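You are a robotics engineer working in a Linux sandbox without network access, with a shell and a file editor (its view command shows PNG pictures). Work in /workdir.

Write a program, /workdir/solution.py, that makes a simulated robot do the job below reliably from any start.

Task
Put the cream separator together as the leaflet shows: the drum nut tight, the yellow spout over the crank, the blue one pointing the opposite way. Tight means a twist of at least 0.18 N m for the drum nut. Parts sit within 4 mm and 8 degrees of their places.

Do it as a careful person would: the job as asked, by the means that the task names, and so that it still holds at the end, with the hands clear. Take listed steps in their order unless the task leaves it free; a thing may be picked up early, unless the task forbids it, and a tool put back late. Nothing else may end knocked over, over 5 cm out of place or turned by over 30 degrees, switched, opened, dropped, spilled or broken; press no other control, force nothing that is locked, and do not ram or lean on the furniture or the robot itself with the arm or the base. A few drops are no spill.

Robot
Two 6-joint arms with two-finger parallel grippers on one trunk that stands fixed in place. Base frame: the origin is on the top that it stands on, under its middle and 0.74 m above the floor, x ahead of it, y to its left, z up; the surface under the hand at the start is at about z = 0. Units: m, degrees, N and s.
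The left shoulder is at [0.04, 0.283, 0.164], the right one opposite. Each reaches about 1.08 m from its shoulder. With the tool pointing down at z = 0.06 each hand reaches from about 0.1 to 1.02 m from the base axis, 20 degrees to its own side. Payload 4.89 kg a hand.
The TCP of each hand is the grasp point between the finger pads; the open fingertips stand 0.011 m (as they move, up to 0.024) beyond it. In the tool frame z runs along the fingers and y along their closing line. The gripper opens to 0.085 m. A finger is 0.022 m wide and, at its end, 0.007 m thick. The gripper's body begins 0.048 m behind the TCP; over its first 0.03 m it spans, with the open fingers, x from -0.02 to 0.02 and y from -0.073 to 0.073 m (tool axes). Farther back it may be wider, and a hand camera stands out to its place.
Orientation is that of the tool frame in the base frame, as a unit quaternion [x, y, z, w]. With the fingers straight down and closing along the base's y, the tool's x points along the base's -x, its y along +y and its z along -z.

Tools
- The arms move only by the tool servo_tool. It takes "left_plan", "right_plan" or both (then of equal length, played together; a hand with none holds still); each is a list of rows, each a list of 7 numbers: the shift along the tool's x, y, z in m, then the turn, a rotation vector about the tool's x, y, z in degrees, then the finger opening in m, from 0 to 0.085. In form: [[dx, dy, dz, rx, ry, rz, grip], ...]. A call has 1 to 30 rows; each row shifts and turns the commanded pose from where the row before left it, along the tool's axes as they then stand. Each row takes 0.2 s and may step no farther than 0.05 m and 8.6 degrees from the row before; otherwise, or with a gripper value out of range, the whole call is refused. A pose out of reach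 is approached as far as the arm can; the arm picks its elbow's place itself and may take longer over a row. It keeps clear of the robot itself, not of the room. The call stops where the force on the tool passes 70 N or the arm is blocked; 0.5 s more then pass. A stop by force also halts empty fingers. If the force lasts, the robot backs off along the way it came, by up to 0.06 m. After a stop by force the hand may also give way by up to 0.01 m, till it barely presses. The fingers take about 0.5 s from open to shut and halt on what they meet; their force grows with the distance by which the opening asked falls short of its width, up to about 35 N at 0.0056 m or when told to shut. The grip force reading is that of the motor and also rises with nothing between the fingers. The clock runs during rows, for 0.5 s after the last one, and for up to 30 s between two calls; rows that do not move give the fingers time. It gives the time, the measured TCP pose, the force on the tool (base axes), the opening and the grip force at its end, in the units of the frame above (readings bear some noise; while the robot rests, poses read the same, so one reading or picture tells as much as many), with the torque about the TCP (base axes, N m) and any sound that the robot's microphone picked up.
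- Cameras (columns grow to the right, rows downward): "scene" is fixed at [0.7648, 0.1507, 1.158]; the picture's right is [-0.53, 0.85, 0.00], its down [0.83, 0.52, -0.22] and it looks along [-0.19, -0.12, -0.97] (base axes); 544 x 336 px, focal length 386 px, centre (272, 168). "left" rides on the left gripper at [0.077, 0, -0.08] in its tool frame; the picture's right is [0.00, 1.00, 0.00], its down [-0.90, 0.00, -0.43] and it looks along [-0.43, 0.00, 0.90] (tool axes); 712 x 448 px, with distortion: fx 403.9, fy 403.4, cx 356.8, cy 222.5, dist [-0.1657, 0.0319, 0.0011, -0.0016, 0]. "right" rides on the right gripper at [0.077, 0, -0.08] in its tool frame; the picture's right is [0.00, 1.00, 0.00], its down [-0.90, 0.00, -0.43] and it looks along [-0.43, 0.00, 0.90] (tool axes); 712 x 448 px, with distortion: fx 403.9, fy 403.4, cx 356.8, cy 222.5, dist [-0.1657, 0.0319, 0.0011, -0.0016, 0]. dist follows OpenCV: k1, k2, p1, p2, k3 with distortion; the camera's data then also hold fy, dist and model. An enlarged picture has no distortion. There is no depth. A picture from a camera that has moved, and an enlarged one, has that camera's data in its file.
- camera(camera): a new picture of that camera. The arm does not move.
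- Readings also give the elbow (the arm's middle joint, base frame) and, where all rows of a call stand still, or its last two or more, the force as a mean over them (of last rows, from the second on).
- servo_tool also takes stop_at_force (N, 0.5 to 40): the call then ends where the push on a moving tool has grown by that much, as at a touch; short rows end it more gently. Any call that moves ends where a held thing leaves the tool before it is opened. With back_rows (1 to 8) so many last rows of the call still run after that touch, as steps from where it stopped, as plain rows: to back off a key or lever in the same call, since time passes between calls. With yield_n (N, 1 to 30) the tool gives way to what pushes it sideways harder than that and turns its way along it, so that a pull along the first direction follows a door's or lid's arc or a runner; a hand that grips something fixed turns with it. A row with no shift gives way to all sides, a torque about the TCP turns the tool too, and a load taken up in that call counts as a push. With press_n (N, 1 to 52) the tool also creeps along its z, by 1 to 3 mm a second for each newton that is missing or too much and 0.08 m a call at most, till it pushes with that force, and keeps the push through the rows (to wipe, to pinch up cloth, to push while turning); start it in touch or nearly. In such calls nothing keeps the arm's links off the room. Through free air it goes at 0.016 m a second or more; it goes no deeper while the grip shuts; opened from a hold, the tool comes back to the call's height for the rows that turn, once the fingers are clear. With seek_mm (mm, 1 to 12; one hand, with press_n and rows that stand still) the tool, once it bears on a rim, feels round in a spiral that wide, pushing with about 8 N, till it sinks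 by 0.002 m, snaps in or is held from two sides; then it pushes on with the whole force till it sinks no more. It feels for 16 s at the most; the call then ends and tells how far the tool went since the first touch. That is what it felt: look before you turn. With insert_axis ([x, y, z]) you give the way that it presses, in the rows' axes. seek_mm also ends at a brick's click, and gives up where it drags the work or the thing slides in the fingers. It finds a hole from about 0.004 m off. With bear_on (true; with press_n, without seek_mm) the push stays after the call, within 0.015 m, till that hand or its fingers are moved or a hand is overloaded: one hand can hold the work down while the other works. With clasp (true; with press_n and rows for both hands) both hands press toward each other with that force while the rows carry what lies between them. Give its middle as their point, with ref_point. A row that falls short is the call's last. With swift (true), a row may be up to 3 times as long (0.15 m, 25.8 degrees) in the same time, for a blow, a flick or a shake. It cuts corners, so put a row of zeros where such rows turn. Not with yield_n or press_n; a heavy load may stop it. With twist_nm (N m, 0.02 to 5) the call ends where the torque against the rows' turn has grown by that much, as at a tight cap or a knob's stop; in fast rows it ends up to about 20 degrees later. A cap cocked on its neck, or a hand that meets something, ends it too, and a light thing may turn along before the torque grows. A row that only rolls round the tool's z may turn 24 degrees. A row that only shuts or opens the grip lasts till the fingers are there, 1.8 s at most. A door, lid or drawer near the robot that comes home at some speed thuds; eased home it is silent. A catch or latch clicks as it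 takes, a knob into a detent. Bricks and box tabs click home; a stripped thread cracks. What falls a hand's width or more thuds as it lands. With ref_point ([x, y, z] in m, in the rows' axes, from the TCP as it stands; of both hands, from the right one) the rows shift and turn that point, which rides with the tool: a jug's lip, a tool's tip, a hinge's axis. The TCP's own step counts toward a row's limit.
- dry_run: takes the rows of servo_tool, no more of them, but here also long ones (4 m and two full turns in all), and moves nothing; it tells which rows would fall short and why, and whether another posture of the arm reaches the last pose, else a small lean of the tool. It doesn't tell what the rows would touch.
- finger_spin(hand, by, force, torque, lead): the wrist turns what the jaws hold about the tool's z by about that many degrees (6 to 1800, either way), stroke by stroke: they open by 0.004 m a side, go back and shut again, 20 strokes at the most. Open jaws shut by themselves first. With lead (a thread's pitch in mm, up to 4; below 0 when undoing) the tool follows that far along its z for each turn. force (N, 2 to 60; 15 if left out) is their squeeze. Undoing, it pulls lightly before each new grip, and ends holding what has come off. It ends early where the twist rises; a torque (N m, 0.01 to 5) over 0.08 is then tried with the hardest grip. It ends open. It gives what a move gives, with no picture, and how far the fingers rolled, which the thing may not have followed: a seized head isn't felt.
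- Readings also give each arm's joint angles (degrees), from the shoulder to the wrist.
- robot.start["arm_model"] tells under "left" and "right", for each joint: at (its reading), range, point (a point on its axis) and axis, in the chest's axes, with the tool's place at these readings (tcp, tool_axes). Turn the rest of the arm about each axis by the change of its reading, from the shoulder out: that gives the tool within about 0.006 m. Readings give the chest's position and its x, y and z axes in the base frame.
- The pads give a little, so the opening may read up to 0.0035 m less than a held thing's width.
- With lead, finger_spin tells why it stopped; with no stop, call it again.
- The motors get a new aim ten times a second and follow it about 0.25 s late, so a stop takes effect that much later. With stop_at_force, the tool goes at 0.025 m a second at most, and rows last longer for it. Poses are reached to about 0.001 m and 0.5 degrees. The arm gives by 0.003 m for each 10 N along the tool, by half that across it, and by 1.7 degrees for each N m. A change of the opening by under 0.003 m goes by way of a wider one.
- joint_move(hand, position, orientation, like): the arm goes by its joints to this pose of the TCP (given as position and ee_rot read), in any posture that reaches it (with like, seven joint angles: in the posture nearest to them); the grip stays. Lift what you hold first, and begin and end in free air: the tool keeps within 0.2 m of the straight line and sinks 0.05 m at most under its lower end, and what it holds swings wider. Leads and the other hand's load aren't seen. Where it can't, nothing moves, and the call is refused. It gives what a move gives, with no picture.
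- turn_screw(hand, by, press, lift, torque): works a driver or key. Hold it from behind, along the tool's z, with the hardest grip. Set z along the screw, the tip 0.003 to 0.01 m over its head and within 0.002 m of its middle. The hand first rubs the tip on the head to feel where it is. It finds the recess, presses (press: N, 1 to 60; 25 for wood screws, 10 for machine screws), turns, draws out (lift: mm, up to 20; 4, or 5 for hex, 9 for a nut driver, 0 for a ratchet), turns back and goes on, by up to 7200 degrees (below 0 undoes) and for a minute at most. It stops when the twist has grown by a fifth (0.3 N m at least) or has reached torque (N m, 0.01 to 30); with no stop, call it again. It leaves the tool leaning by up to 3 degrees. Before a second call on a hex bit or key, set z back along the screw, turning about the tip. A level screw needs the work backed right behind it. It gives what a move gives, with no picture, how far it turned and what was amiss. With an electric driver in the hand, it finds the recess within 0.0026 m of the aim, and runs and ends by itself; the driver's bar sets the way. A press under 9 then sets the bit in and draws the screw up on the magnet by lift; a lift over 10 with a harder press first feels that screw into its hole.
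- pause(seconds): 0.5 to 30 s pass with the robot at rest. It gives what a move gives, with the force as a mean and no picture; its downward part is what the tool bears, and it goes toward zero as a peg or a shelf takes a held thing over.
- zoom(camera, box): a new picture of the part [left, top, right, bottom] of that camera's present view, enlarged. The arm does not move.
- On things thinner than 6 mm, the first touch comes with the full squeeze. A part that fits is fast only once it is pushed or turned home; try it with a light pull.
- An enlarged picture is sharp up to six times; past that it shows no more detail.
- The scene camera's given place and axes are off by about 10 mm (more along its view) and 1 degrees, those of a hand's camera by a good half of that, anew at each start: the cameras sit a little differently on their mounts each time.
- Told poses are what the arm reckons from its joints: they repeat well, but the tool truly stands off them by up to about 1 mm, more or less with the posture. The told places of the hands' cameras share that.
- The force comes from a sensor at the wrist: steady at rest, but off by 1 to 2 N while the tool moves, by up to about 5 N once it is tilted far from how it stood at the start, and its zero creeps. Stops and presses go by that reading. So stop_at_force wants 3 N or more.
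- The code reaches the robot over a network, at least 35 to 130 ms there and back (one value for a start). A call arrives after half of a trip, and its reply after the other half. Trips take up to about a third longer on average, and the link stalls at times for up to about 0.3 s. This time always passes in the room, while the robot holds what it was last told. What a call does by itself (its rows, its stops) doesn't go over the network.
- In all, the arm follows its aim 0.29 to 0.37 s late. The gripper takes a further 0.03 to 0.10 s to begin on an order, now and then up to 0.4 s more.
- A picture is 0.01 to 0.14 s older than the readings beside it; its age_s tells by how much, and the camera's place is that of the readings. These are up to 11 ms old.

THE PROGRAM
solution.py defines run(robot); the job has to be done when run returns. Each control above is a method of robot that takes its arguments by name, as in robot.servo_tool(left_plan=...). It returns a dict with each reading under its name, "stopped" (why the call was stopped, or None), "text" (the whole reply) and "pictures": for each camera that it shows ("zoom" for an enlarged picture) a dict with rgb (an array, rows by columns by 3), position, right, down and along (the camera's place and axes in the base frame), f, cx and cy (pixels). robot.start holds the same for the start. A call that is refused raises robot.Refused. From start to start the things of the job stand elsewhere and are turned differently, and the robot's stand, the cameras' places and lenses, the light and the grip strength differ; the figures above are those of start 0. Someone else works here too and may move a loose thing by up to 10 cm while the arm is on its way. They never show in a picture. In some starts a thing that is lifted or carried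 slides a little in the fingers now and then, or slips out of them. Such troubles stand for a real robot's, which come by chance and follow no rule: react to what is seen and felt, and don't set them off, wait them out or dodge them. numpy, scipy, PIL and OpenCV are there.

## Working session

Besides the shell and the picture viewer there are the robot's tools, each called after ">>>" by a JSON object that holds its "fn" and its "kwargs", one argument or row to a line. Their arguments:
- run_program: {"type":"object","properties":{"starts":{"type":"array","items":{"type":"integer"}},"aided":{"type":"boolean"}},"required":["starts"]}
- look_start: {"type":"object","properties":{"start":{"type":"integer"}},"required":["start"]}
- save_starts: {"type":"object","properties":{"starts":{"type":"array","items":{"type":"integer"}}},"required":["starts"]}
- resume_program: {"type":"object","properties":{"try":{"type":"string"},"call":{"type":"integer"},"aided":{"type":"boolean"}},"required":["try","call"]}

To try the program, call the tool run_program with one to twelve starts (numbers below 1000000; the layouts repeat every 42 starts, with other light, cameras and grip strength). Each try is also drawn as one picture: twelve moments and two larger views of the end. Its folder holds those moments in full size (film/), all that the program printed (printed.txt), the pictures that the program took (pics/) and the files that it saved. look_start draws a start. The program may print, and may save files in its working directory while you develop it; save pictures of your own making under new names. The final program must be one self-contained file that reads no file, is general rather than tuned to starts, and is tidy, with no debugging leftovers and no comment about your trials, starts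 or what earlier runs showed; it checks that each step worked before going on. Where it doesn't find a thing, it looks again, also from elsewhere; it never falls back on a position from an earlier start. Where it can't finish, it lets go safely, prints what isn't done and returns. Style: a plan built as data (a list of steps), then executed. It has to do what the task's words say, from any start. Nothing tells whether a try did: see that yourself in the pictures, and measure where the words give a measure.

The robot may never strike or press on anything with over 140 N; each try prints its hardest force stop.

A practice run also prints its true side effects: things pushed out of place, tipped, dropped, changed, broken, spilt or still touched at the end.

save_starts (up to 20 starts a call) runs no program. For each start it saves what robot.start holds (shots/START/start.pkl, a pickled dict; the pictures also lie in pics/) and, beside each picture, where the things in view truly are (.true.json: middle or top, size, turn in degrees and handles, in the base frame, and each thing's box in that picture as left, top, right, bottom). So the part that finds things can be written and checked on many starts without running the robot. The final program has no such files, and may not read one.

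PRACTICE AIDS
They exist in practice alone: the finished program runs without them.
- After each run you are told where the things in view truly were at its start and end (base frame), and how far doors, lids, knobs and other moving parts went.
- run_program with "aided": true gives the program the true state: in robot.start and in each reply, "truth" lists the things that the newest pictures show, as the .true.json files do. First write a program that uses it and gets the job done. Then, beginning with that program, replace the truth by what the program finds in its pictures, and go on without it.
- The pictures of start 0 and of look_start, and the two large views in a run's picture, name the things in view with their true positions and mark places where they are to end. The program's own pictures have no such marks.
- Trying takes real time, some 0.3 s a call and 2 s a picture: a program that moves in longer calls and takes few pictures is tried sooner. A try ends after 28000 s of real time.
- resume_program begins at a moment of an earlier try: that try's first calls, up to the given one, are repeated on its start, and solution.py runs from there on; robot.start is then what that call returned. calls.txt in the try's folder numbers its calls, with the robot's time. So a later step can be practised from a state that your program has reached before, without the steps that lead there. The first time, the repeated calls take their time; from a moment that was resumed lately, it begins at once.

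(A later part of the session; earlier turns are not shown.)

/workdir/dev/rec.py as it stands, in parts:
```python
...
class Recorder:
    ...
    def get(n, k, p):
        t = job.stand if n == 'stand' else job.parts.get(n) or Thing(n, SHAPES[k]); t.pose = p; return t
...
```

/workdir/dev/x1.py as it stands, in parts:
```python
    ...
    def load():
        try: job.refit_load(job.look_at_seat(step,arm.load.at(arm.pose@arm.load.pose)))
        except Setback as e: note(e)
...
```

```bash
cd /workdir; cat dev/src/4_arm.py
```

```text
# ---------------------------------------------------------------- the arm

WIDE_OPEN = 0.085
TOUCH, LIGHT_TOUCH = 5.0, 4.0
HOVER = 0.06
CROSS_OVER = 0.22
SWEEP_HEIGHT = 0.105
FOREARM_RADIUS, UPPER_ARM_RADIUS = 0.05, 0.057


class Kinematics:
    """Closed-form kinematics of one arm with its elbow up; the right arm is the left one's mirror image."""

    def __init__(self, hand, model, chest):
        self.mirror = np.diag([1.0, 1.0 if hand == "left" else -1.0, 1.0, 1.0])
        points = carry(self.mirror, np.array(model["point"]) + chest)
        tcp = carry(self.mirror, np.array(model["tcp"]) + chest)
        across = heading(90 - model["at"][0])
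        in_plane = lambda v: np.linalg.norm(v - across * (v @ across))
        self.base = points[0]
        self.upper, self.fore = in_plane(points[3] - points[1]), in_plane(points[4] - points[3])
        self.shoulder_side, self.elbow_side, self.wrist_side = ((points[[1, 3, 5]] - self.base) @ across)
        roll_axis = carry(self.mirror, model["axis"][5])
        self.wrist = abs((tcp - points[5]) @ roll_axis)
        self.tool = np.linalg.norm(np.cross(tcp - points[5], roll_axis))
        self.limits = np.delete(np.array(model["range"]), 2, 0)

    def forward(self, q):
        """The tool's pose and the line of the arm's links, from the shoulder to the wrist."""
        across = heading(90 - q[0])
        lean = lambda degrees: heading(-q[0], 90 - degrees)
        elbow = self.base + self.upper * lean(q[1])
        bend = elbow + self.fore * lean(q[1] + q[2])
        roll_axis = lean(q[1] + q[2] - q[3] + 90)
        wrist = bend + self.wrist_side * across + self.wrist * roll_axis
        tool = frame(np.stack([roll_axis, across, np.cross(roll_axis, across)], 1), wrist)
        tool = tool @ turn(X, q[4] - 90) @ turn(Z, q[5]) @ DOWN @ shift(self.tool * Z)
        links = [self.base + self.shoulder_side * across, elbow + self.shoulder_side * across,
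                 elbow + self.elbow_side * across, bend + self.elbow_side * across,
                 bend + self.wrist_side * across, wrist]
        return self.mirror @ tool @ self.mirror, carry(self.mirror, links)

    def solve(self, poses):
        """Joint angles for one or many poses; NaN where there are none well away from limits and singular postures."""
        dot = lambda a, b: (a * b).sum(-1)
        poses = self.mirror @ poses @ self.mirror
        sideways, pointing = poses[..., :3, 0], poses[..., :3, 2]
        wrist = poses[..., :3, 3] - self.tool * pointing - self.base
        spread = np.maximum(np.hypot(wrist[..., 0], wrist[..., 1]), abs(self.wrist_side))
        pan = np.arctan2(wrist[..., 1], wrist[..., 0]) - np.arcsin(self.wrist_side / spread)
        ahead, across = (np.cos(angle)[..., None] * X + np.sin(angle)[..., None] * Y for angle in (pan, pan + np.pi / 2))
        roll = np.arccos(np.clip(-dot(pointing, across), -1, 1))
        roll_axis = unit(np.cross(pointing, across))
        bend = wrist - self.wrist * roll_axis
        cosine = (dot(bend, ahead) ** 2 + bend[..., 2] ** 2 - self.upper ** 2 - self.fore ** 2) / (2 * self.upper * self.fore)
        elbow = np.arccos(np.clip(cosine, -1, 1))
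        lift = np.arctan2(dot(bend, ahead), bend[..., 2]) - np.arctan2(self.fore * np.sin(elbow), self.upper + self.fore * cosine)
        pitch, lowest = lift + elbow + np.arctan2(roll_axis[..., 2], dot(roll_axis, ahead)), np.radians(self.limits[3, 0])
        spin = np.arctan2(dot(sideways, np.cross(pointing, roll_axis)), -dot(sideways, roll_axis))
        q = np.degrees(np.stack([-pan, lift, elbow, (pitch - lowest) % (2 * np.pi) + lowest, roll, spin], -1))
        sound = (spread > 1.5 * abs(self.wrist_side)) & (np.abs(cosine) < 0.975) & (np.abs(q[..., 4] - 90) < 76)
        sound &= ((q > self.limits[:, 0] + 4) & (q < self.limits[:, 1] - 4)).all(-1)
        return np.where(sound[..., None], q, np.nan)


def straight(a, b):
    return lambda share: between(a, b, share)


def paced(curve, pace=0.046, turn_pace=8.2):
    """Poses along a curve, no farther apart than the paces, with a gentle start and end."""
    ticks = np.linspace(0, 1, 25)
    poses = [curve(tick) for tick in ticks]
    steps = [inverse(a) @ b for a, b in zip(poses, poses[1:])]
    effort = np.cumsum([0] + [max(np.linalg.norm(step[:3, 3]) / pace, np.linalg.norm(rotation_vector(step)) / turn_pace)
                              for step in steps])
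    if effort[-1] < 0.25:
        return poses[-1:]
    count = np.arange(1, int(effort[-1]) + 4)
    speed = np.minimum(np.minimum(count, count[::-1]), 3)
    return [curve(tick) for tick in np.interp(np.cumsum(speed) / speed.sum() * effort[-1], effort, ticks)]


def beads(corners, count=6):
    return np.vstack([np.linspace(a, b, count) for a, b in zip(corners, corners[1:])])


class Arm:
    """One arm with its gripper and camera. `load` is what it holds, posed in the tool's frame."""

    def __init__(self, robot, hand, readings, bench):
        self.robot, self.hand, self.readings, self.bench = robot, hand, readings, bench
        self.side = 1 if hand == "left" else -1
        self.kinematics = Kinematics(hand, readings["arm_model"][hand], np.array(readings["chest position"]))
        self.lens, self.camera = readings["pictures"][hand], Camera()
        self.opening = self.spread = WIDE_OPEN
        self.load, self.least_gap = None, 0.0

    @property
    def pose(self):
        rotation = Rotation.from_quat(self.readings[f"{self.hand}_ee_rot"]).as_matrix()
        return frame(rotation, self.readings[f"{self.hand}_position"])

    @property
    def gap(self):
        return float(np.clip(self.readings[f"{self.hand}_finger_gap"], 0, WIDE_OPEN))

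    def outline(self, gap, load):
        return np.vstack([gripper_shape(gap).skin, HOUSING.skin, *([load.skin] if load else [])])

    def room(self, pose, gap, load=None, but=None):
        """How far the hand, its load and the forearm stay from everything on the bench; -1 if out of reach."""
        joints = self.kinematics.solve(pose)
        if np.isnan(joints[0]) or self.side * pose[1, 3] < -CROSS_OVER:
            return -1.0
        forearm = beads([*self.kinematics.forward(joints)[1][2:], carry(pose, -0.125 * Z)])
        return min(self.bench.clearance(carry(pose, self.outline(gap, load)), but),
                   self.bench.clearance(forearm, but, 2 * FOREARM_RADIUS) - FOREARM_RADIUS)

    def brushes(self, poses, leaflet, margin=0.0):
        """Whether the upper arm would meet the leaflet in any of these poses."""
        return leaflet.pose is not None and any(
            leaflet.distance(beads(self.kinematics.forward(joints)[1][:2], 24)).min() < UPPER_ARM_RADIUS + margin
            for joints in self.kinematics.solve(np.array(poses)) if not np.isnan(joints[0]))

    def fits(self, pose, gap, margin):
        return Pathfinder(self, gap, self.load).clear([pose], margin)

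    def strain(self, poses):
        """How awkward poses are: wrist turned far, tool leaning, arm stretched, hand across the middle. NaN if out of reach."""
        _, _, elbow, _, roll, spin = self.kinematics.solve(poses).T
        lean = np.degrees(np.arccos(np.clip(-poses[:, 2, 2], -1, 1)))
        wrist = (spin / 120) ** 2 + ((roll - 90) / 65) ** 4 + (lean / 45) ** 2
        return 0.4 * wrist + (18 / elbow) ** 2 + np.maximum(0.0, -self.side * poses[:, 1, 3]) / 0.2

    def call(self, control, **arguments):
        try:
            self.readings.update(getattr(self.robot, control)(**arguments))
        except self.robot.Refused as refusal:
            raise Setback(f"a move was refused: {refusal}") from None
        note("call", control, self.readings["stopped"], self.readings[f"{self.hand}_contact_force"]) if self.readings["stopped"] and "changed by as much" not in self.readings["stopped"] else 0  #DEV
        [note("TEXT", l) for l in self.readings["text"].split("\n") if not l.startswith(("left", "right", "chest", "time_s", "stopped", "fingers rolled", "strokes"))]  #DEV
        if self.load and self.gap < self.least_gap:
            name, self.load = self.load.name, None
            raise Setback(f"the {name} left the fingers")
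        return self.readings["stopped"]

    def follow(self, poses, **options):
        """Moves through the poses, one row each; gives the reason if it was stopped."""
        steps = [inverse(a) @ b for a, b in zip([self.pose, *poses], poses)]
        rows = [[*step[:3, 3].tolist(), *rotation_vector(step).tolist(), self.opening] for step in steps]
        for first in range(0, len(rows), 30):
            if stopped := self.call("servo_tool", **{f"{self.hand}_plan": rows[first:first + 30]}, **options):
                return stopped
        return None

    def run_along(self, curves, pace=0.046):
        poses = [pose for curve in curves if not np.allclose(curve(0), curve(1)) for pose in paced(curve, pace)]
        if stopped := self.follow(poses + [curves[-1](1)] * 2):
            raise Setback(f"the {self.hand} arm was stopped: {stopped}")

    def move(self, goal, pace=0.025):
        self.run_along([straight(self.pose, goal)], pace)

    def feel(self, goal, force=TOUCH, slow_at=(), crawl=1.5 * MM):
        """Goes straight toward a goal until it touches something, at a crawl at these distances (m) before it."""
        start, poses = self.pose, []
        left = length = max(np.linalg.norm(goal[:3, 3] - start[:3, 3]), 1e-6)
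        while left > 0:
            left -= crawl if any(-3 * MM < left - spot < 7 * MM for spot in slow_at) else 5 * MM
            poses.append(between(start, goal, min(1.0, 1 - left / length)))
        return self.follow(poses + poses[-1:] * 2, stop_at_force=force)

    def travel(self, goal, opening=None):
        """Goes to a goal over everything in between, opening the fingers to a new width on the way."""
        gap = self.gap if opening is None else max(self.gap, opening)
        if not (legs := Pathfinder(self, gap, self.load).route(self.pose, goal)):
            raise Setback(f"the {self.hand} arm has no clear way")
        self.opening = self.opening if opening is None else opening
        self.run_along(legs)

    def escape(self, goal):
        """From a posture that no route leads out of: feels its way up, then goes to a goal by its joints."""
        self.feel(shift(max(0.0, 0.4 - self.pose[2, 3]) * Z) @ self.pose)
        self.call("joint_move", hand=self.hand, position=goal[:3, 3].tolist(),
                  orientation=Rotation.from_matrix(goal[:3, :3]).as_quat().tolist(),
                  like=np.insert(self.kinematics.solve(goal), 2, 0.0).tolist())

    def withdraw(self):
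        self.move(self.pose @ shift(-HOVER * Z), pace=0.02)

    def set_fingers(self, opening):
        self.opening = opening
        self.call("servo_tool", **{f"{self.hand}_plan": [[0, 0, 0, 0, 0, 0, opening]]})

    def grip(self, part, width):
        self.spread = self.opening
        self.set_fingers(0.0)
        if abs(self.gap - width) > min(3 * MM, 0.6 * width):
            raise Setback(f"the fingers closed to {self.gap / MM:.0f} mm on the {part.name}")
        self.load, self.least_gap = part.at(inverse(self.pose) @ part.pose), max(self.gap - 5 * MM, self.gap / 2)

    def let_go(self):
        self.load = None
        self.set_fingers(self.spread)

    def snap(self, region):
        picture = self.robot.zoom(camera=self.hand, box=[int(edge) for edge in region])["pictures"]["zoom"]
        return View(picture, self.camera, self.pose[:3, 3], self.gap, self.load)

    def look(self, points, margin):
        """An enlarged picture of these points and a margin around them."""
        size, (k1, k2) = np.array(self.lens["rgb"].shape[1::-1]), self.lens["dist"][:2]
        local = carry(inverse(self.pose @ self.camera.mount), points)
        depth = np.maximum(local[:, 2:], 0.03)
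        rays = np.vstack([(local[:, :2] + sign * margin) / depth for sign in (-1, 1)])
        spread = (rays ** 2).sum(1, keepdims=True)
        pixels = rays * (1 + k1 * spread + k2 * spread ** 2) * self.lens["f"] + [self.lens["cx"], self.lens["cy"]]
        low, high = np.clip(pixels.min(0), 0, size), np.clip(pixels.max(0), 0, size)
        span = size * max(((high - low) / size).max(), 1 / 4)
        corner = np.clip((low + high - span) / 2, 0, size - span)
        return self.snap([*corner, *(corner + span)])

    def viewpoint(self, target, yaw, distance, slant):
        """The upright tool pose whose camera sees a target from a distance, slanting from the vertical."""
        pose = turn(Z, yaw) @ DOWN
        eye = target + distance * heading(yaw + 180, 90 - slant)
        return shift(eye - carry(pose, self.camera.mount[:3, 3])) @ pose


@dataclass
class Pathfinder:
    """Finds clear ways for an arm with a certain opening and load; `but` is a thing that won't be in the way."""
    arm: Arm
    gap: float
    load: Thing = None
    but: Thing = None
    mind_leaflet: bool = True

    def room(self, pose):
        return self.arm.room(pose, self.gap, self.load, self.but)

    def clear(self, poses, margin):
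        return (all(self.room(pose) > margin for pose in poses)
                and not (self.mind_leaflet and self.arm.brushes(poses, self.arm.bench.leaflet)))

    def margin_at(self, pose):
        return np.clip(self.room(pose) - 2 * MM, -4 * MM, 6 * MM)

    def swing(self, a, b):
        kinematics = self.arm.kinematics
        first, last = kinematics.solve(a), kinematics.solve(b)
        return lambda share: kinematics.forward(first + share * (last - first))[0]

    def ways_out(self, pose, floor, open_margin):
        """Ways from a pose into the open, each as a corner at or beside it and the poses straight above that."""
        margin, outline = self.margin_at(pose), self.arm.outline(self.gap, self.load)
        directions = [-pose[:3, 2], *(heading(azimuth, 20) for azimuth in range(0, 360, 45))]
        for aside in [0 * Z] + [length * direction for length in (0.05, 0.11) for direction in directions]:
            corner = shift(aside) @ pose
            if self.clear(paced(straight(pose, corner), 0.015), margin):
                column = (shift(rise * Z) @ corner for rise in np.arange(0, 0.6 - corner[2, 3], 0.025))
                column = [above for above in takewhile(lambda above: self.clear([above], margin), column)
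                          if carry(above, outline)[:, 2].min() > floor and self.room(above) > open_margin]
                if column:
                    yield corner, column

    def route(self, start, goal):
        """The legs of the lowest clear way to a goal: up, a swing of the joints, down. None if there is none."""
        far = np.linalg.norm((goal - start)[:2, 3]) > 0.05
        floor, margin = (SWEEP_HEIGHT, 0.022) if far else (-1.0, min(self.margin_at(start), self.margin_at(goal)))
        simplest = lambda ways: list(islice(ways, 1))
        highest = lambda ways: sorted(ways, key=lambda way: -way[1][-1][2, 3])[:4]
        for select in (simplest, highest):
            outs, ins = (select(self.ways_out(pose, floor, margin)) for pose in (start, goal))
            for (first, rise), (last, descent) in product(outs, ins):
                for level in np.arange(min(rise[0][2, 3], descent[0][2, 3]), max(rise[-1][2, 3], descent[-1][2, 3]) + 0.02, 0.04):
                    up, over = (min(column, key=lambda pose: abs(pose[2, 3] - level)) for column in (rise, descent))
                    if self.clear(paced(self.swing(up, over), 0.02, 6), margin):
                        return [straight(start, first), straight(first, up), self.swing(up, over),
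                                straight(over, last), straight(last, goal)]
        return None
```

```bash
cd /workdir; cat dev/src/5_grips.py
```

```text
# ---------------------------------------------------------------- choosing a hand and a grip

STEEPEST_PICK = 58
LIFT, SHOVE = 0.04, 0.07
REGRIP, MAKE_WAY, LAST_RESORT = 1.5, 0.7, 25.0


@dataclass(frozen=True)
class Hold:
    """Where the pads meet a part (mm), how wide it is there and how far the fingertips reach past that point."""
    point: tuple
    width: float
    bite: float
    play: float = 8
    bearings: tuple = (0,)
    penalty: float = 0.0

    @property
    def opening(self):
        return (self.width + 2 * self.play) * MM

    def grip(self, bearing, lean):
        """The tool's pose in the part's frame."""
        reach = self.bite * MM - fingertip(self.width * MM)
        return shift(np.array(self.point) * MM) @ turn(Z, bearing) @ turn(Y, lean) @ DOWN @ shift(reach * Z)


HOLDS = {
    "drum base": [Hold((0, 0, 54), 14, 14, play=11)],
    "disc": [Hold((0, 0, 2.5), 48, 3.5)],
    "hood": [Hold((0, 0, 14), 58, 7)],
    "nut": [Hold((0, 0, 7), 27.6, 5)],
    "spout": [Hold((70, 0, 25.5), 22, 7), Hold((70, 0, 25.5), 22, 7, bearings=(180,), penalty=1.5)],
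    "chamber": [Hold((0, 0, 33), 46.8, 5.5, play=6), Hold((0, 54, 47), 4.8, 9, penalty=1.0)],
    "float": [Hold((0, 0, 21), 14, 6.5), Hold((0, 0, 6), 38, 4, penalty=1.0)],
    "bowl": [Hold((0, 67.8, 53), 4.4, 9, play=10)],
    "crank": [Hold((38, 0, 44.5), 18, 7, play=7, bearings=tuple(range(0, 360, 30)))],
}


@dataclass(eq=False)
class Move:
    """A way to carry a part from one pose to another; `grip` is the tool's pose in the part's frame."""
    cost: float = np.inf
    arm: Arm = None
    hold: Hold = None
    grip: np.ndarray = None
    source: np.ndarray = None
    goal: np.ndarray = None
    poses: list = None          # those that the tool goes through
    final: bool = True

    def __lt__(self, other):
        return self.cost < other.cost

    def resembles(self, other):
        return self.arm is other.arm and self.hold is other.hold and angle_between(self.grip[:3, 2], other.grip[:3, 2]) < 15


def alike(part, pose):
    """The (penalty, pose) pairs that amount to the same for this part."""
    return [(0.0, pose @ turn(Z, yaw)) for yaw in (range(0, 360, 10) if is_round(part) else [0])]


def ranked(arm, places, grip, steepest=180):
    """The (penalty, pose) places that an arm can reach with a grip, the easiest first."""
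    tools = np.array([pose for _, pose in places]).reshape(-1, 4, 4) @ grip
    upright = np.flatnonzero(tools[:, 2, 2] <= -np.cos(np.radians(steepest)))
    costs = [(places[i][0] + strain, places[i][1]) for i, strain in zip(upright, arm.strain(tools[upright])) if strain < np.inf]
    return sorted(costs, key=lambda place: place[0])


def way_out(pose, way_in=0.0):
    """Where a part is when just clear of a place: back along its axis from a seat, else lifted."""
    return pose @ shift(way_in * Z) if way_in else shift(LIFT * Z) @ pose


def as_it_lies(part):
    return [frame(part.pose[:3, :3])]


def stages_for(part):
    """The attitudes in which a part may be put down on its way, the last one first."""
    if part.kind == "crank":
        return PROPPED + tipped(90, -90), PROPPED + as_it_lies(part)
    return (UPRIGHT,) if tilt_of(part.pose) < 45 else (UPRIGHT, as_it_lies(part))


class Planner:
    """Chooses moves for one part, and shies away from grips that have failed on it more than once."""

    def __init__(self, arms, bench, part):
        self.arms, self.bench, self.part = arms, bench, part
        self.chosen, self.failed = [], []

    def blame(self):
        """Notes that the last move chosen has failed."""
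        self.chosen, self.failed = [], self.failed + self.chosen

    def roomiest(self, arm, hold, places, grip, way_in=0.0):
        """The best of these ranked places that leaves the hand room to come, close, open and go."""
        best, shut = (np.inf, None), hold.width * MM
        for cost, pose in places:
            tool, outside = pose @ grip, way_out(pose, way_in) @ grip
            states = [(tool @ shift(-back * Z), hold.opening) for back in (0, HOVER / 2, HOVER)]
            states += [(between(tool, outside, share), shut) for share in (0, 0.5, 1)]
            states += [(outside @ shift(-0.05 * Z), shut)] * (way_in > 0)
            if cost < best[0] and all(arm.room(*state, but=self.part) > 0.3 * MM for state in states):
                cost += 1 - np.clip(arm.room(shift(0.012 * Z) @ tool, hold.opening, but=self.part) / 0.012, 0, 1)
                cost += MAKE_WAY * arm.brushes([tool, outside], self.bench.leaflet, 5 * MM)
                best = min(best, (cost, pose), key=lambda place: place[0])
        return best

    def candidates(self, sources, goals, most_lean):
        """Moves that are within reach, costed as if nothing were in the way, each with its ranked sources and goals."""
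        for hold, lean in product(HOLDS[self.part.kind], range(-170, 181, 10)):
            for bearing in hold.bearings if abs(lean) <= most_lean else ():
                grip = hold.grip(bearing, lean)
                for arm in self.arms:
                    if (picks := ranked(arm, sources, grip, STEEPEST_PICK)) and (places := ranked(arm, goals, grip)):
                        move = Move(picks[0][0] + places[0][0], arm, hold, grip)
                        move.cost += hold.penalty + 0.4 * abs(np.sin(np.radians(2 * lean)))
                        move.cost += 0.7 * sum(map(move.resembles, self.failed[1:]))
                        yield move, picks, places

    def work_out(self, move, picks, places, way_in):
        """A candidate with its source, goal and true cost, for each depth of its grip that there is room for."""
        arm, hold = move.arm, move.hold
        for shallower in np.arange(0, min(hold.bite, 7), 2)[::-1]:
            grip = move.grip @ shift(-shallower * MM * Z)
            if self.part.shape.distance(carry(grip, arm.outline((hold.width + 4) * MM, None))).min() <= 0:
                break
            setting, goal = self.roomiest(arm, hold, places, grip, way_in)
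            taking, source = self.roomiest(arm, hold, picks if goal is not None else [], grip)
            if source is None:
                break
            cost = move.cost + taking - picks[0][0] + setting - places[0][0] + shallower / hold.bite
            yield Move(cost, arm, hold, grip, source, goal)

    def rehearse(self, move, way_in):
        """Notes the poses that a move goes through; tells whether there is a way from its one end to the other."""
        ends = [move.source @ move.grip, move.goal @ move.grip]
        finder = Pathfinder(move.arm, move.hold.width * MM, self.part.at(inverse(move.grip)), self.part, mind_leaflet=False)
        legs = finder.route(way_out(move.source) @ move.grip, way_out(move.goal, way_in) @ move.grip)
        move.poses = ends + [end @ shift(-HOVER * Z) for end in ends] + [pose for leg in legs or () for pose in paced(leg)]
        return bool(legs)

    def choose(self, sources, goals, step=None):
        """The best single move from one of the sources to one of the goals, which may be the seats of a step."""
        most_lean, way_in = (step.most_lean, step.start * MM) if step else (180, 0.0)
        queue, blocked = sorted(self.candidates(sources, goals, most_lean), key=lambda entry: entry[0]), []
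        while queue:
            move, picks, places = heappop(queue)
            if any(map(move.resembles, blocked)):
                continue
            if move.source is None:
                for worked_out in self.work_out(move, picks, places, way_in):
                    heappush(queue, (worked_out, picks, places))
            elif self.rehearse(move, way_in):
                return move
            else:
                blocked.append(move)
        return Move()

    def starts(self, move, places, step):
        """Those of the places from which a move can be made as well, each with what it costs more."""
        picks = ranked(move.arm, places, move.grip, STEEPEST_PICK)
        for cost, pose in picks:
            if (self.roomiest(move.arm, move.hold, [(cost, pose)], move.grip)[1] is not None
                    and self.rehearse(replace(move, source=pose), step.start * MM if step else 0.0)):
                yield cost - picks[0][0], pose

    def next_move(self, goals, stages=(), step=None):
        """The first move of the easiest way to a goal, which may lead over places where the part is put down and
        taken anew. Its cost is that of the whole way."""
        best = self.choose(alike(self.part, self.part.pose), goals, step)
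        places = self.bench.free_places(self.part, stages[0]) if stages and best.cost > 2 * REGRIP else []
        for _ in range(3):
            onward = self.choose(places, goals, step)
            if onward.cost + 2 * REGRIP >= best.cost:
                break
            starts = list(islice(self.starts(onward, places, step), 2 if is_round(self.part) else 40))
            first = self.next_move([(more, twin) for more, pose in starts for _, twin in alike(self.part, pose)], stages[1:])
            first.cost, first.final = first.cost + onward.cost + REGRIP, False
            best = min(best, first)
            if best.cost < onward.cost + 3.5 * REGRIP:
                break
            places = [place for place in places if all(place[1] is not pose for _, pose in starts)]
        return best

    def decide(self, goals, stages, step=None):
        """The next move. If a part lies overturned and has no way to its seat, it is set down to topple upright."""
        move = self.next_move(goals, stages, step)
        if step and move.cost > LAST_RESORT and tilt_of(self.part.pose) > 45:
            places = [(tilt_of(pose) / 15, pose) for _, pose in self.bench.free_places(self.part, TOPPLING)]
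            move = min(move, replace(self.next_move(places, stages[-1:]), final=False))
        if not move.arm:
            raise NoHold(f"no hand can get hold of the {self.part.name}")
        note("move", self.part.name, move.final, move.arm.hand, round(move.cost, 2), "d", move.grip[:3, 2].round(2), "to", desc(move.goal))  #DEV
        self.chosen = [move]
        return move

    def behind(self, rotation, way):
        """The pose, turned like this, in which shut fingers stand low on the bench just behind the part."""
        hand, tip = carry(rotation, gripper_shape(0.0).skin), carry(rotation, fingertip(0.0) * Z)
        place = np.array([*(self.part.middle - tip)[:2], self.part.skin[:, 2].min() + 2.5 * MM - hand[:, 2].min()])
        while (distance := self.part.distance(hand + place).min()) < 3 * MM:
            place -= unit(way) * (4 * MM - distance)
        return shift(place) @ rotation

    def shove(self):
        """An arm, a pose behind the part and a way to push it from there, as far into the open as can be."""
        part, bench = self.part, self.bench
        obstacles = bench.things(but=part) + [bench.board] * int(part.skin[:, 2].min() < BOARD_TOP / 2)
        space = lambda way: min(obstacle.distance(part.skin + way).min() for obstacle in obstacles)
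        leans = [np.eye(4)] + [turn(heading(toward), lean) for lean in (20, 40, 55) for toward in range(0, 360, 45)]
        for azimuth in sorted(range(0, 360, 15), key=lambda azimuth: -space(SHOVE * heading(azimuth))):
            way = SHOVE * heading(azimuth)
            stays_on = bench.inset(part.middle + way) > min(0.04, bench.inset(part.middle)) - 0.01
            if not stays_on or any(space(share * way) < min(space(0 * way), 0) - 1 * MM for share in np.arange(0.2, 1.1, 0.2)):
                continue
            poses = [(0.0, self.behind(lean @ turn(Z, azimuth + yaw) @ DOWN, way)) for lean in leans for yaw in range(0, 360, 90)]
            options = [(cost, arm, pose) for arm in self.arms for cost, pose in ranked(arm, poses, np.eye(4))]
            for _, arm, pose in sorted(options, key=lambda option: option[0]):
                if (Pathfinder(arm, 0.0, None, None, False).clear(paced(straight(pose, pose @ shift(-HOVER * Z)), 0.02), 1 * MM)
                        and Pathfinder(arm, 0.0, None, part, False).clear(paced(straight(pose, shift(way) @ pose), 0.02), 1 * MM)):
                    return arm, pose, way
        raise Setback(f"there is no room to push the {part.name}")
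```

```bash
cd /workdir; grep -n -i -A12 "fit bowl" runs/027_start21/notes.txt | head -70; echo; grep -n "bowl" runs/027_start21/notes.txt | head -40
```

```text
145:226 661s ==== STEP fit bowl
146-226 661s move bowl True left 0.14 d [ 0.  0. -1.] to [452.5 -76.8 228.8] t0.0 y-14.6
147-229 669s glance bowl 0.7 d[-0.8 -0.5 -0.6] r[-0.2  0.  -0. ]
148-232 672s glance bowl 0.71 d[-0.1 -0.   0.1] r[ 0. -0.  0.]
149-234 674s SETBACK the fingers closed to 0 mm on the bowl
150-242 689s search bowl 0.76 bowl [353.8 304.4  12.6] t9.8 y-11.0
151-242 689s move bowl True left 0.14 d [ 0.  0. -1.] to [452.5 -76.8 228.8] t0.0 y-14.6
152-244 695s glance bowl 0.7 d[-0.  -0.3 -0.5] r[-0.3 -0.1 -0. ]
153-247 698s glance bowl 0.72 d[ 0.   0.2 -0.1] r[0.2 0.1 0. ]
154-249 700s SETBACK the fingers closed to 0 mm on the bowl
155-257 715s search bowl 0.72 bowl [353.5 304.8  12.7] t9.6 y-7.0
156-257 715s move bowl True left 0.52 d [-0.34  0.   -0.94] to [452.5 -76.8 228.8] t0.0 y-4.6
157-259 722s glance bowl 0.82 d[ 0.5 -1.1 -0.9] r[-0.5 -0.5 -0.1]

7: 29  52s search bowl 0.83 bowl [354.5 304.9  10.9] t9.7 y-10.8
145:226 661s ==== STEP fit bowl
146:226 661s move bowl True left 0.14 d [ 0.  0. -1.] to [452.5 -76.8 228.8] t0.0 y-14.6
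147:229 669s glance bowl 0.7 d[-0.8 -0.5 -0.6] r[-0.2  0.  -0. ]
148:232 672s glance bowl 0.71 d[-0.1 -0.   0.1] r[ 0. -0.  0.]
149:234 674s SETBACK the fingers closed to 0 mm on the bowl
150:242 689s search bowl 0.76 bowl [353.8 304.4  12.6] t9.8 y-11.0
151:242 689s move bowl True left 0.14 d [ 0.  0. -1.] to [452.5 -76.8 228.8] t0.0 y-14.6
152:244 695s glance bowl 0.7 d[-0.  -0.3 -0.5] r[-0.3 -0.1 -0. ]
153:247 698s glance bowl 0.72 d[ 0.   0.2 -0.1] r[0.2 0.1 0. ]
154:249 700s SETBACK the fingers closed to 0 mm on the bowl
155:257 715s search bowl 0.72 bowl [353.5 304.8  12.7] t9.6 y-7.0
156:257 715s move bowl True left 0.52 d [-0.34  0.   -0.94] to [452.5 -76.8 228.8] t0.0 y-4.6
157:259 722s glance bowl 0.82 d[ 0.5 -1.1 -0.9] r[-0.5 -0.5 -0.1]
158:262 727s glance bowl 0.77 d[-0.1 -0.1  0.1] r[-0.1  0.  -0. ]
159:264 730s gripped bowl 3.2
160:267 736s load bowl [0.69] d[-1.4  1.1  1.4] r[-0.4  0.2 -0.6]
162:269 742s push bowl True out -0.7 [-0.6, -0.7, -2.2]
164:272 745s seated bowl 0.77 d[-0.3  0.1  0. ] r[-0.1  0.   0. ]
194:344 927s inspect bowl [0.62 2.67] d[-1.6  0.9  0.6] r[ 0.   0.6 -0. ]
```

```bash
cd /workdir; cat dev/src/1_parts.py
```

```text
# ---------------------------------------------------------------- shapes

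def box(xs, ys, zs, pose=np.eye(4)):
    """A box from its extents in mm, as (pose of its middle, half sizes)."""
    extents = np.array([xs, ys, zs], float) * MM
    return pose @ shift(extents.mean(1)), np.abs(extents[:, 1] - extents[:, 0]) / 2


def box_skin(block, spacing):
    pose, half = block
    axes = [np.linspace(-h, h, int(2 * h / spacing) + 2) for h in half]
    points = np.stack(np.meshgrid(*axes), -1).reshape(-1, 3)
    return carry(pose, points[np.isclose(np.abs(points), half).any(1)])


def loop(corners, weight=1.0):
    return [(a, b, weight) for a, b in zip(corners, corners[1:] + corners[:1])]


def square(half, z, weight=1.0):
    return loop([(half, half, z), (-half, half, z), (-half, -half, z), (half, -half, z)], weight)


class Shape:
    """A turned profile plus boxes, with the rims and straight edges that show in pictures.
    With `rounding`, the last box has edges of that radius."""
    CELL = 0.25 * MM

    def __init__(self, profile=(), rims=(), boxes=(), lines=(), axis=(0, 0), spacing=2.5 * MM, rounding=0.0):
        self.profile = np.array(profile, float).reshape(-1, 2) * MM
        self.axis = np.array([*axis, 0.0]) * MM
        self.boxes, self.rounding = list(boxes), rounding
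        edges = [self._rim(r * MM, z * MM, w, spacing) for r, z, w in rims]
        edges += [self._line(np.array(a) * MM, np.array(b) * MM, w, spacing) for a, b, w in lines]
        self.edges = np.vstack(edges) if edges else np.zeros((0, 7))
        skin = [box_skin(b, max(4 * MM, b[1].max() / 8)) for b in self.boxes]
        for a, b in zip(self.profile, self.profile[1:]):
            for r, z in np.linspace(a, b, int(np.linalg.norm(b - a) / (12 * MM)) + 2)[1:]:
                skin.append(self._rim(r, z, 1, 9 * MM)[:, :3])
        self.skin = np.vstack(skin)
        self.middle, self.half = (self.skin.min(0) + self.skin.max(0)) / 2, np.ptp(self.skin, axis=0) / 2
        self.radius = np.linalg.norm(self.skin - self.middle, axis=1).max()
        if len(self.profile):
            self._tabulate_profile()

    def _rim(self, r, z, weight, spacing):
        a = np.linspace(0, 2 * np.pi, int(np.clip(2 * np.pi * r / spacing, 24, 100)), endpoint=False)
        c, s, one = np.cos(a), np.sin(a), np.ones_like(a)
        points = np.stack([r * c, r * s, z * one], 1) + self.axis
        return np.column_stack([points, -s, c, 0 * one, weight * one])

    @staticmethod
    def _line(a, b, weight, spacing):
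        count = int(np.clip(np.linalg.norm(b - a) / spacing, 4, 40))
        points = a + np.outer((np.arange(count) + 1) / (count + 1), b - a)
        return np.column_stack([points, np.tile([*unit(b - a), weight], (count, 1))])

    def _tabulate_profile(self):
        self.corner = np.array([0.0, self.profile[:, 1].min() - 30 * MM])
        columns, rows = ((self.profile.max(0) + 30 * MM - self.corner) / self.CELL).astype(int)
        inside = np.zeros((rows, columns), np.uint8)
        cv2.fillPoly(inside, [np.round((self.profile - self.corner) / self.CELL).astype(np.int32)], 1)
        self.table = self.CELL * (cv2.distanceTransform(1 - inside, cv2.DIST_L2, 0)
                                  - np.maximum(cv2.distanceTransform(inside, cv2.DIST_L2, 0) - 1, 0))

    def distance(self, points):
        """Signed distance of points, given in the shape's own frame."""
        least = np.full(len(points), np.inf)
        if len(self.profile):
            local = points - self.axis
            cell = (np.stack([np.hypot(local[:, 0], local[:, 1]), local[:, 2]], 1) - self.corner) / self.CELL
            held = np.clip(cell, 0, np.array(self.table.shape[::-1]) - 1)
            column, row = np.round(held).astype(int).T
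            least = self.table[row, column] + np.hypot(*(cell - held).T) * self.CELL
        for pose, half in self.boxes:
            over = np.abs(carry(inverse(pose), points)) - half
            least = np.minimum(least, np.linalg.norm(np.maximum(over, 0), axis=1) + np.minimum(over.max(1), 0))
        return least

    def hides(self, points, eye):
        """Which points have some of this shape between them and the eye."""
        length = np.linalg.norm(eye - points, axis=1)
        rays = (eye - points) / length[:, None]
        hidden = np.zeros(len(points), bool)
        nearest = ((self.middle - points) * rays).sum(1)
        chord = self.radius ** 2 - ((self.middle - points) ** 2).sum(1) + nearest ** 2
        near = np.flatnonzero(chord > 0)
        if not len(near):
            return hidden
        points, rays, length = points[near], rays[near], length[near]
        for pose, half in self.boxes:
            start, way = carry(inverse(pose), points), rays @ pose[:3, :3] + 1e-12
            ends = np.stack([(side * (half - 0.25 * MM) - start) / way for side in (-1, 1)])
            hidden[near] |= np.maximum(ends.min(0).max(1), 0.8 * MM) < np.minimum(ends.max(0).min(1), length)
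        if len(self.profile):
            first = np.maximum(nearest[near] - np.sqrt(chord[near]), 1.0 * MM)
            steps = first[:, None] + np.arange(0, 2 * self.radius, 2 * MM)
            local = (points - self.axis)[:, None] + steps[..., None] * rays[:, None]
            cells = [(np.hypot(local[..., 0], local[..., 1]) / self.CELL).astype(np.float32),
                     ((local[..., 2] - self.corner[1]) / self.CELL).astype(np.float32)]
            depth = cv2.remap(self.table, *cells, cv2.INTER_NEAREST, borderValue=1.0)
            hidden[near] |= ((depth < -0.3 * MM) & (steps < length[:, None])).any(1)
        return hidden

    def _rounded_contour(self, eye):
        pose, half = self.boxes[-1]
        inner, eye = half - self.rounding, carry(inverse(pose), eye)
        for along, first, second in product(range(3), (-1, 1), (-1, 1)):
            way, outward = np.eye(3)[along], np.roll([0, first, second], along)
            for normal in np.outer((-1, 1), unit(np.cross(way, eye - outward * inner))):
                if (normal * outward >= 0).all():
                    ends = [outward * inner + self.rounding * normal + end * way * inner for end in (-1, 1)]
                    yield self._line(*carry(pose, ends), 1.0, 2 * MM)

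    def outline(self, eye):
        """Edge samples (point, tangent, weight) that are not hidden by the shape itself."""
        edges = [self.edges, *(self._rounded_contour(eye) if self.rounding else ())]
        local = eye - self.axis
        away, bearing = max(np.hypot(*local[:2]), 1e-6), np.arctan2(local[1], local[0])
        for (r0, z0), (r1, z1) in zip(self.profile, self.profile[1:]):
            if z1 - z0 > 4 * MM and abs(cosine := (r0 + (r1 - r0) * (local[2] - z0) / (z1 - z0)) / away) < 1:
                for a in (bearing - np.arccos(cosine), bearing + np.arccos(cosine)):
                    ends = [self.axis + [r * np.cos(a), r * np.sin(a), z] for r, z in ((r0, z0), (r1, z1))]
                    seen = np.sin(np.radians(angle_between(ends[1] - ends[0], eye - ends[0])))
                    edges.append(self._line(*ends, 0.6 * seen, 2.5 * MM))
        edges = np.vstack(edges)
        return edges[~self.hides(edges[:, :3], eye)]


def spout_shape():
    slope = turn_about([0.055, 0, 0.027], Y, 6)
    corner = lambda *point: carry(slope, np.array(point) * MM) / MM
    lines = [(corner(57, side * y, z), corner(125, side * y, z), weight)
             for side in (-1, 1) for y, z, weight in ((11, 33, 1.0), (8, 33, 0.5), (11, 20.6, 0.7))]
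    return Shape([(34, 6), (45, 6), (45, 0), (49, 0), (51, 2), (51, 5), (56, 5), (56, 38), (52, 38), (52, 10.5),
                  (37.3, 10.5), (37.3, 18), (34, 18)],
                 [(56, 38, 1), (52, 38, 1), (37.3, 18, 0.7), (34, 18, 0.7), (56, 5, 0.5), (34, 6, 0.3)],
                 [box((54, 125), ys, (20.4, top), slope) for ys, top in (((-11, 11), 23), ((-11, -8), 33.3), ((8, 11), 33.3))],
                 lines)


def crank_shape():
    lines = square(9.4, 0) + square(5.5, 0, 0.5) + [((x, y, 0), (x, y, 18), 1) for x, y in product((-9.4, 9.4), repeat=2)]
    lines += [((-7.7, -7.8, 24), (-7.7, 7.8, 24), 1)]
    return Shape([(0, 24), (5.8, 24), (9.2, 35), (9.2, 56), (6, 62), (0, 62)], [(6, 62, 1)],
                 [box((-9.4, 9.4), (-9.4, 9.4), (0, 18)), box((-9.2, 46.9), (-9.3, 9.3), (18, 24))], lines,
                 axis=(38, 0), spacing=1.5 * MM, rounding=1.8 * MM)


def shaft_shape():
    section = lambda x, half: [(x, y * half, 58.2 + z * half) for y, z in ((1, 1), (-1, 1), (-1, -1), (1, -1))]
    lines = loop(section(68.5, 5)) + loop(section(70, 3.5), 0.7) + list(zip(section(54, 5), section(68.5, 5), [0.8] * 4))
    return Shape(boxes=[box((40, 53), (-12, 12), (46, 70)), box((53, 68.7), (-5, 5), (53.2, 63.2))], lines=lines, spacing=1.2 * MM)


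def drum_base_shape():
    upright = [((x, y, 0), (x, y, 16), 1) for x, y in product((-13, 13), repeat=2)]
    return Shape([(0, 16), (29, 16), (29, 23.8), (28.3, 24.5), (7, 24.5), (7, 66), (6, 67), (6, 80), (5, 81), (0, 81)],
                 [(28.6, 24.3, 1), (29, 16.3, 0.5), (5, 81, 1), (7, 66, 0.4), (7, 24.5, 0.4)],
                 [box((-13, 13), (-13, 13), (0, 16))], square(13, 0) + square(7.5, 0, 0.7) + upright)


SHAPES = {
    "stand": Shape([(0, 0), (68, 0), (68, 8.5), (42, 16), (42, 84), (56, 94), (56, 106.2), (52, 106.2), (52, 101), (0, 101)],
                   [(55.9, 106.2, 1), (51.85, 106.2, 1), (56, 94, 0.4), (68, 8.5, 0.3)]),
    "spindle": Shape(boxes=[box((-6, 6), (-6, 6), (101, 112.3))], lines=square(4.65, 113.5) + square(6, 112, 0.5)),
    "shaft": shaft_shape(),
    "drum base": drum_base_shape(),
    "disc": Shape([(22, 0), (24, 0), (24, 5), (7.75, 18), (7.75, 13)], [(24, 5, 1), (7.75, 18, 1), (24, 0, 0.5)]),
    "hood": Shape([(26, 0), (29, 0), (29, 22.5), (13, 38), (13, 44), (7.75, 44), (7.75, 37), (26, 21)],
                  [(29, 22.5, 0.8), (13, 44, 1), (7.75, 44, 1.5), (29, 0, 0.4), (13, 38, 0.4)]),
    "nut": Shape([(6.2, 0), (12.8, 0), (13.8, 1), (13.8, 13), (12.8, 14), (6.2, 14)],
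                 [(6.2, 14, 1), (13.7, 13, 1), (13.7, 1, 1), (6.2, 0, 1)], spacing=1.5 * MM),
    "spout": spout_shape(),
    "chamber": Shape([(0, 21), (45, 21), (45, 0), (49, 0), (51, 2), (51, 5), (56, 5), (56, 56), (52, 56), (52, 25.5),
                      (23.4, 25.5), (23.4, 39.5), (21.6, 39.5), (20.2, 38.3), (20.2, 25.5), (0, 25.5)],
                     [(56, 56, 1), (52, 56, 1), (23.4, 39.5, 1), (20.2, 38.3, 0.6), (3.75, 25.5, 1), (56, 5, 0.4)]),
    "float": Shape([(0, 0), (17, 0), (19, 2), (19, 10), (17, 12), (7, 12), (7, 27), (6, 28), (0, 28)],
                   [(18.9, 10, 1), (18.9, 2, 1), (17, 12, 0.4), (7, 27, 0.6), (6, 28, 0.4)], spacing=2 * MM),
    "bowl": Shape([(0, 3), (45, 3), (45, 0), (49, 0), (51, 2), (51, 5), (56, 5), (69.5, 36), (69.5, 60), (70, 62),
                   (68.3, 64), (66, 62), (66, 39), (53, 9), (0, 7)],
                  [(70.2, 62, 1), (66.3, 62, 1), (4.75, 7, 1), (69.5, 36, 0.3)]),
    "crank": crank_shape(),
}
PEG = Shape([(0, 0), (9.5, 0), (9.5, 16), (5.5, 16), (5.5, 24), (0, 24)], [(9.5, 16, 1), (5.5, 24, 1)])
PEG_LIFT = 5 * MM
LEAFLET_LEAN = turn(Y, -30)
LEAFLET = Shape(boxes=[box((-3, 0), (-210, 210), (0, 304), LEAFLET_LEAN), box((-193, -3), (-210, 210), (0, 3))],
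                lines=loop([(-1, 210, 2), (-152, 210, 263.3), (-152, -210, 263.3), (-1, -210, 2)])
                + loop([(-4, 210, 3), (-193, 210, 3), (-193, -210, 3), (-4, -210, 3)], 0.5)[:3], spacing=10 * MM)
BOARD_HALF = np.array([165, 410]) * MM
BOARD_TOP = 14 * MM
BOARD = Shape(boxes=[box((-165, 165), (-410, 410), (0, 14))], spacing=15 * MM,
              lines=loop([(165, 410, 14), (-165, 410, 14), (-165, -410, 14), (165, -410, 14)]))
HOUSING = Shape(boxes=[box((66, 100), (-20, 20), (-115, -78)), box((-53, 66), (-25, 25), (-122, -80))])


def fingertip(gap):
    """How far the fingertips stand beyond the TCP; they swing forward on their links as they close."""
    return np.sqrt(0.0571 ** 2 - (gap / 2 - 0.0055) ** 2) - 0.0327


def gripper_boxes(gap):
    inner, tip = gap / 2 / MM, fingertip(gap) / MM
    boxes = [box((-20, 20), (-73, 73), (-80, -48))]
    for side in (-1, 1):
        across = lambda near, far: (side * near, side * far)
        boxes += [box((-11, 11), across(inner, inner + 7.2), (tip - 38, tip)),
                  box((-7.5, 7.5), across(inner + 7, inner + 13.5), (tip - 40, tip - 6.5)),
                  box((-19, 19), across(inner, inner + 33), (tip - 54, tip - 39)),
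                  box((-19.5, 19.5), across(max(inner - 12, 0), min(inner + 52, 75)), (-50, tip - 52))]
    return boxes


@lru_cache(maxsize=None)
def gripper_at(millimetres):
    return Shape(boxes=gripper_boxes(millimetres * MM))


def gripper_shape(gap):
    return gripper_at(round(gap / MM))
```

```bash
cd /workdir; ls runs/027_start21 runs/027_start21/film; sed -n 228,240p runs/027_start21/calls.txt | cut -c1-260; grep -h "gripped bowl" runs/0[12]*/notes.txt | awk '{print $NF}' | sort -n | tr '\n' ' '; echo; grep -h "closed to" runs/0[012]*/notes.txt | cut -d' ' -f3- | sort | uniq -c; cat dev/rec.py
```

```text
runs/027_start21:
calls.txt
film
film.png
log.pkl
notes.txt
pics
printed.txt
solution.py
states.pkl

runs/027_start21/film:
00_0s.png
01_27s.png
02_86s.png
03_112s.png
04_143s.png
05_181s.png
06_247s.png
07_311s.png
08_491s.png
09_620s.png
10_766s.png
11_960s.png
228 669.0 s servo_tool
229 669.1 s zoom
230 670.9 s servo_tool
231 672.0 s servo_tool
232 672.0 s zoom
233 673.0 s servo_tool
234 674.1 s servo_tool
235 675.1 s pause
236 676.2 s servo_tool
237 681.3 s servo_tool
238 681.3 s zoom
239 685.0 s servo_tool
240 685.0 s zoom
2.7 2.8 2.9 3.1 3.1 3.2 3.2 3.2 3.2 3.6 3.6 3.6 4.0 4.0 4.3 4.4 4.4 4.4 4.4 4.4 4.4 4.7 4.7 4.8 4.8 4.8 4.8 4.8 4.8 4.8 4.8 4.8 4.8 4.8 
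      2 SETBACK the fingers closed to 0 mm on the bowl


# ================= dev recorder (not part of the final program)
import pickle as _pickle, time as _time, traceback as _tb, os as _os
np.set_printoptions(precision=2, suppress=True, linewidth=220)
_R = [None]
def desc(T): return 'None' if T is None else '%s t%.1f y%.1f' % ((T[:3, 3] * 1000).round(1), tilt_of(T), np.degrees(np.arctan2(T[1, 0], T[0, 0])))
def delta(A, B, tool=False):
    return 'd%s r%s' % (((B - A)[:3, 3] * 1000).round(1), rotation_vector(B @ inverse(A)).round(1))
def note(*a):
    r = _R[0]
    line = '%3d %3.0fs ' % (len(r.log) - 1, r.now) + ' '.join((x.name + ' ' + desc(x.pose)) if isinstance(x, Thing) else str(x) for x in a)
    r.notes.append(line); open('notes.txt', 'a').write(line + '\n')
class Recorder:
    def __init__(s, robot):
        s._r = robot; s.start = robot.start; s.Refused = robot.Refused; s.log = [('start', {}, s._slim(robot.start))]; s.t0 = _time.time(); s.inside = 0.; s.now = 0; s.notes = []; s.states = {}; s.job = None
    def _slim(s, r):
        r = dict(r); r['pictures'] = {k: {**{a: b for a, b in v.items() if a != 'rgb'}, 'png': cv2.imencode('.jpg', v['rgb'], [1, 97, cv2.IMWRITE_JPEG_SAMPLING_FACTOR, cv2.IMWRITE_JPEG_SAMPLING_FACTOR_444])[1]} for k, v in r.get('pictures', {}).items()}
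        return r
    def __getattr__(s, name):
        def call(**kw):
            t = _time.time(); r = getattr(s._r, name)(**kw); s.inside += _time.time() - t; s.now = r.get('time_s', s.now)
            s.log.append((name, kw, s._slim(r)))
            if s.job and name == 'zoom': s.states[len(s.log) - 1] = _state(s.job)
            return r
        return call
    def save(s):
        _pickle.dump(s.log, open('log.pkl', 'wb')); _pickle.dump(s.states, open('states.pkl', 'wb')); print('REAL %.0f s, in calls %.0f s' % (_time.time() - s.t0, s.inside))
def _state(job):
    b = job.bench; T = lambda L: [(t.name, t.kind, None if t.pose is None else t.pose.copy()) for t in L]
    return dict(board=b.board.pose.copy(), fixtures=T(b.fixtures), tower=T(b.tower), loose=T(b.loose), arm=job.arm.hand, home=job.leaflet_home, tight=job.nut_tight,
                arms=[(a.camera.mount.copy(), a.opening, a.load and T([a.load])[0]) for a in job.arms])
def _restore(job, s):
    b = job.bench; b.board.pose = s['board']; b.leaflet.pose = s['fixtures'][0][2]; job.leaflet_home = s['home']; job.nut_tight = s['tight']
    b.fixtures = [b.leaflet] + [Thing(n, PEG, p) for n, k, p in s['fixtures'][1:]]
    def get(n, k, p):
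        t = job.stand if n == 'stand' else job.parts.get(n) or Thing(n, SHAPES[k]); t.pose = p; return t
    b.tower = [get(*t) for t in s['tower']]; b.loose = [get(*t) for t in s['loose']]
    for a, (m, o, l) in zip(job.arms, s['arms']):
        a.camera.mount = m; a.opening = a.spread = o
        if a.hand == s['arm']: job.arm = a
def dev_start(robot, job, steps):
    robot.job = job
    if steps is not PLAN: return steps
    if robot.resumed:
        _restore(job, _pickle.load(open(f'/workdir/runs/{RESUME[0]}/states.pkl', 'rb'))[RESUME[2] if len(RESUME) > 2 else RESUME[1]]); steps = steps[[str(t) for t in steps].index(RESUME[1]):]
        for t in job.bench.things(): u, _, w = np.linalg.svd(t.pose[:3, :3]); t.pose = frame(u @ w, t.pose[:3, 3])
        if len(RESUME) > 3: G = {**globals(), **locals()}; exec(RESUME[3], G); return steps if not G.get('STOP') else _stop()
    if ONLY: steps = [t for t in steps if str(t) in ONLY or t.action in ('survey', 'make_room')]
    return steps
def _stop(): raise SystemError('experiment over')
def dev_checkpoint(robot, job, step):
    robot.states[str(step)] = _state(job); note('==== STEP', step)
_run = run
def run(robot):
    rec = _R[0] = Recorder(robot)
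    rec.resumed = robot.start.get('time_s', 1) > 0.5
    if rec.resumed:
        import glob as _glob
        for _d in sorted(_glob.glob('/workdir/runs/*_' + RESUME[0].split('_')[1] + '/log.pkl'))[::-1]:
            s0 = _pickle.load(open(_d, 'rb'))
            if 'left' in s0[0][2]['pictures'] and 'arm_model' in s0[0][2]: break
        first = dict(s0[0][2]); first['pictures'] = {k: dict(v, rgb=np.zeros((448, 712, 3))) for k, v in first['pictures'].items()}
        rec.start = {**first, **robot.pause(seconds=.5), 'pictures': first['pictures']}
    try: _run(rec)
    except Exception: print(_tb.format_exc()[-900:])
    finally: rec.save()
def _inject(p, only=None):
    plain, done = Arm.follow, set()
    def follow(self, poses, **options):
        rng = np.random.default_rng(int(abs(self.pose[:3, 3]).sum() * 1e6))
        name = self.load and self.load.name
        if name and name != 'leaflet' and name not in done and not options and len(poses) > 12 and (not only or any(o in name for o in only)):
            done.add(name)
            if rng.random() < p:
                k = int(rng.integers(3, min(len(poses) - 4, 27))); steps = [inverse(a) @ b for a, b in zip([self.pose, *poses], poses)][:k + 2]
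                rows = [[*s[:3, 3].tolist(), *rotation_vector(s).tolist(), self.spread if i >= k else 0.] for i, s in enumerate(steps)]
                note('INJECT', name, 'row', k, 'of', len(poses), desc(poses[k] @ self.load.pose))
                self.call('servo_tool', **{self.hand + '_plan': rows}); self.load = None; self.set_fingers(0.)
                raise Setback(f'the {name} left the fingers')
        return plain(self, poses, **options)
    Arm.follow = follow
```

```bash
cd /workdir; cat > /tmp/q.py <<'P'
import pickle,cv2,numpy as np
L=pickle.load(open('runs/027_start21/log.pkl','rb'))
for i in list(range(230,238))+list(range(247,252))+list(range(262,266)):
    n,kw,r=L[i]
    print(i,n,r.get('left_finger_gap'),r.get('left_grasp_force'),r.get('left_position'),r.get('left_contact_force'),r.get('stopped'))
im=[cv2.imdecode(L[i][2]['pictures']['zoom']['png'],1)[...,::-1] for i in (232,247,262)]
cv2.imwrite('/tmp/a.png',np.hstack([cv2.resize(a,None,fx=.8,fy=.8) for a in im]))
P
python3 /tmp/q.py
```

```text
230 servo_tool 0.0244 0.1 [0.3039, 0.3714, 0.1145] [-0.3, -1.1, 0.6] None
231 servo_tool 0.0244 0.1 [0.3046, 0.3708, 0.1074] [-0.1, -0.3, 1.1] None
232 zoom None None None None None
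233 servo_tool 0.0244 0.0 [0.3046, 0.3708, 0.1075] [-0.2, -0.4, 0.9] None
234 servo_tool 0.0 27.6 [0.3046, 0.3707, 0.1075] [-0.5, -0.6, 1.3] None
235 pause 0.0 27.2 [0.3046, 0.3708, 0.1075] [-0.3, -0.4, 1.3] None
236 servo_tool 0.0248 0.0 [0.3046, 0.3708, 0.1074] [-0.3, 0.0, 1.3] None
237 servo_tool 0.0852 0.0 [0.3305, 0.432, 0.205] [0.5, -0.8, -0.5] None
247 zoom None None None None None
248 servo_tool 0.0241 0.1 [0.3041, 0.3712, 0.113] [0.1, -0.6, 0.8] None
249 servo_tool 0.0 28.6 [0.3041, 0.3712, 0.113] [-0.1, -0.1, 0.8] None
250 pause 0.0 28.1 [0.3041, 0.3712, 0.113] [0.1, -0.5, 0.6] None
251 servo_tool 0.0248 0.0 [0.3041, 0.3712, 0.113] [0.2, -0.7, 0.7] None
262 zoom None None None None None
263 servo_tool 0.0244 0.1 [0.345, 0.3771, 0.0728] [0.0, 0.0, -0.4] None
264 servo_tool 0.0032 33.2 [0.3449, 0.3771, 0.0728] [0.1, 0.0, 0.1] None
265 servo_tool 0.0032 33.1 [0.3454, 0.3773, 0.1131] [-0.2, -1.2, -3.0] None
```

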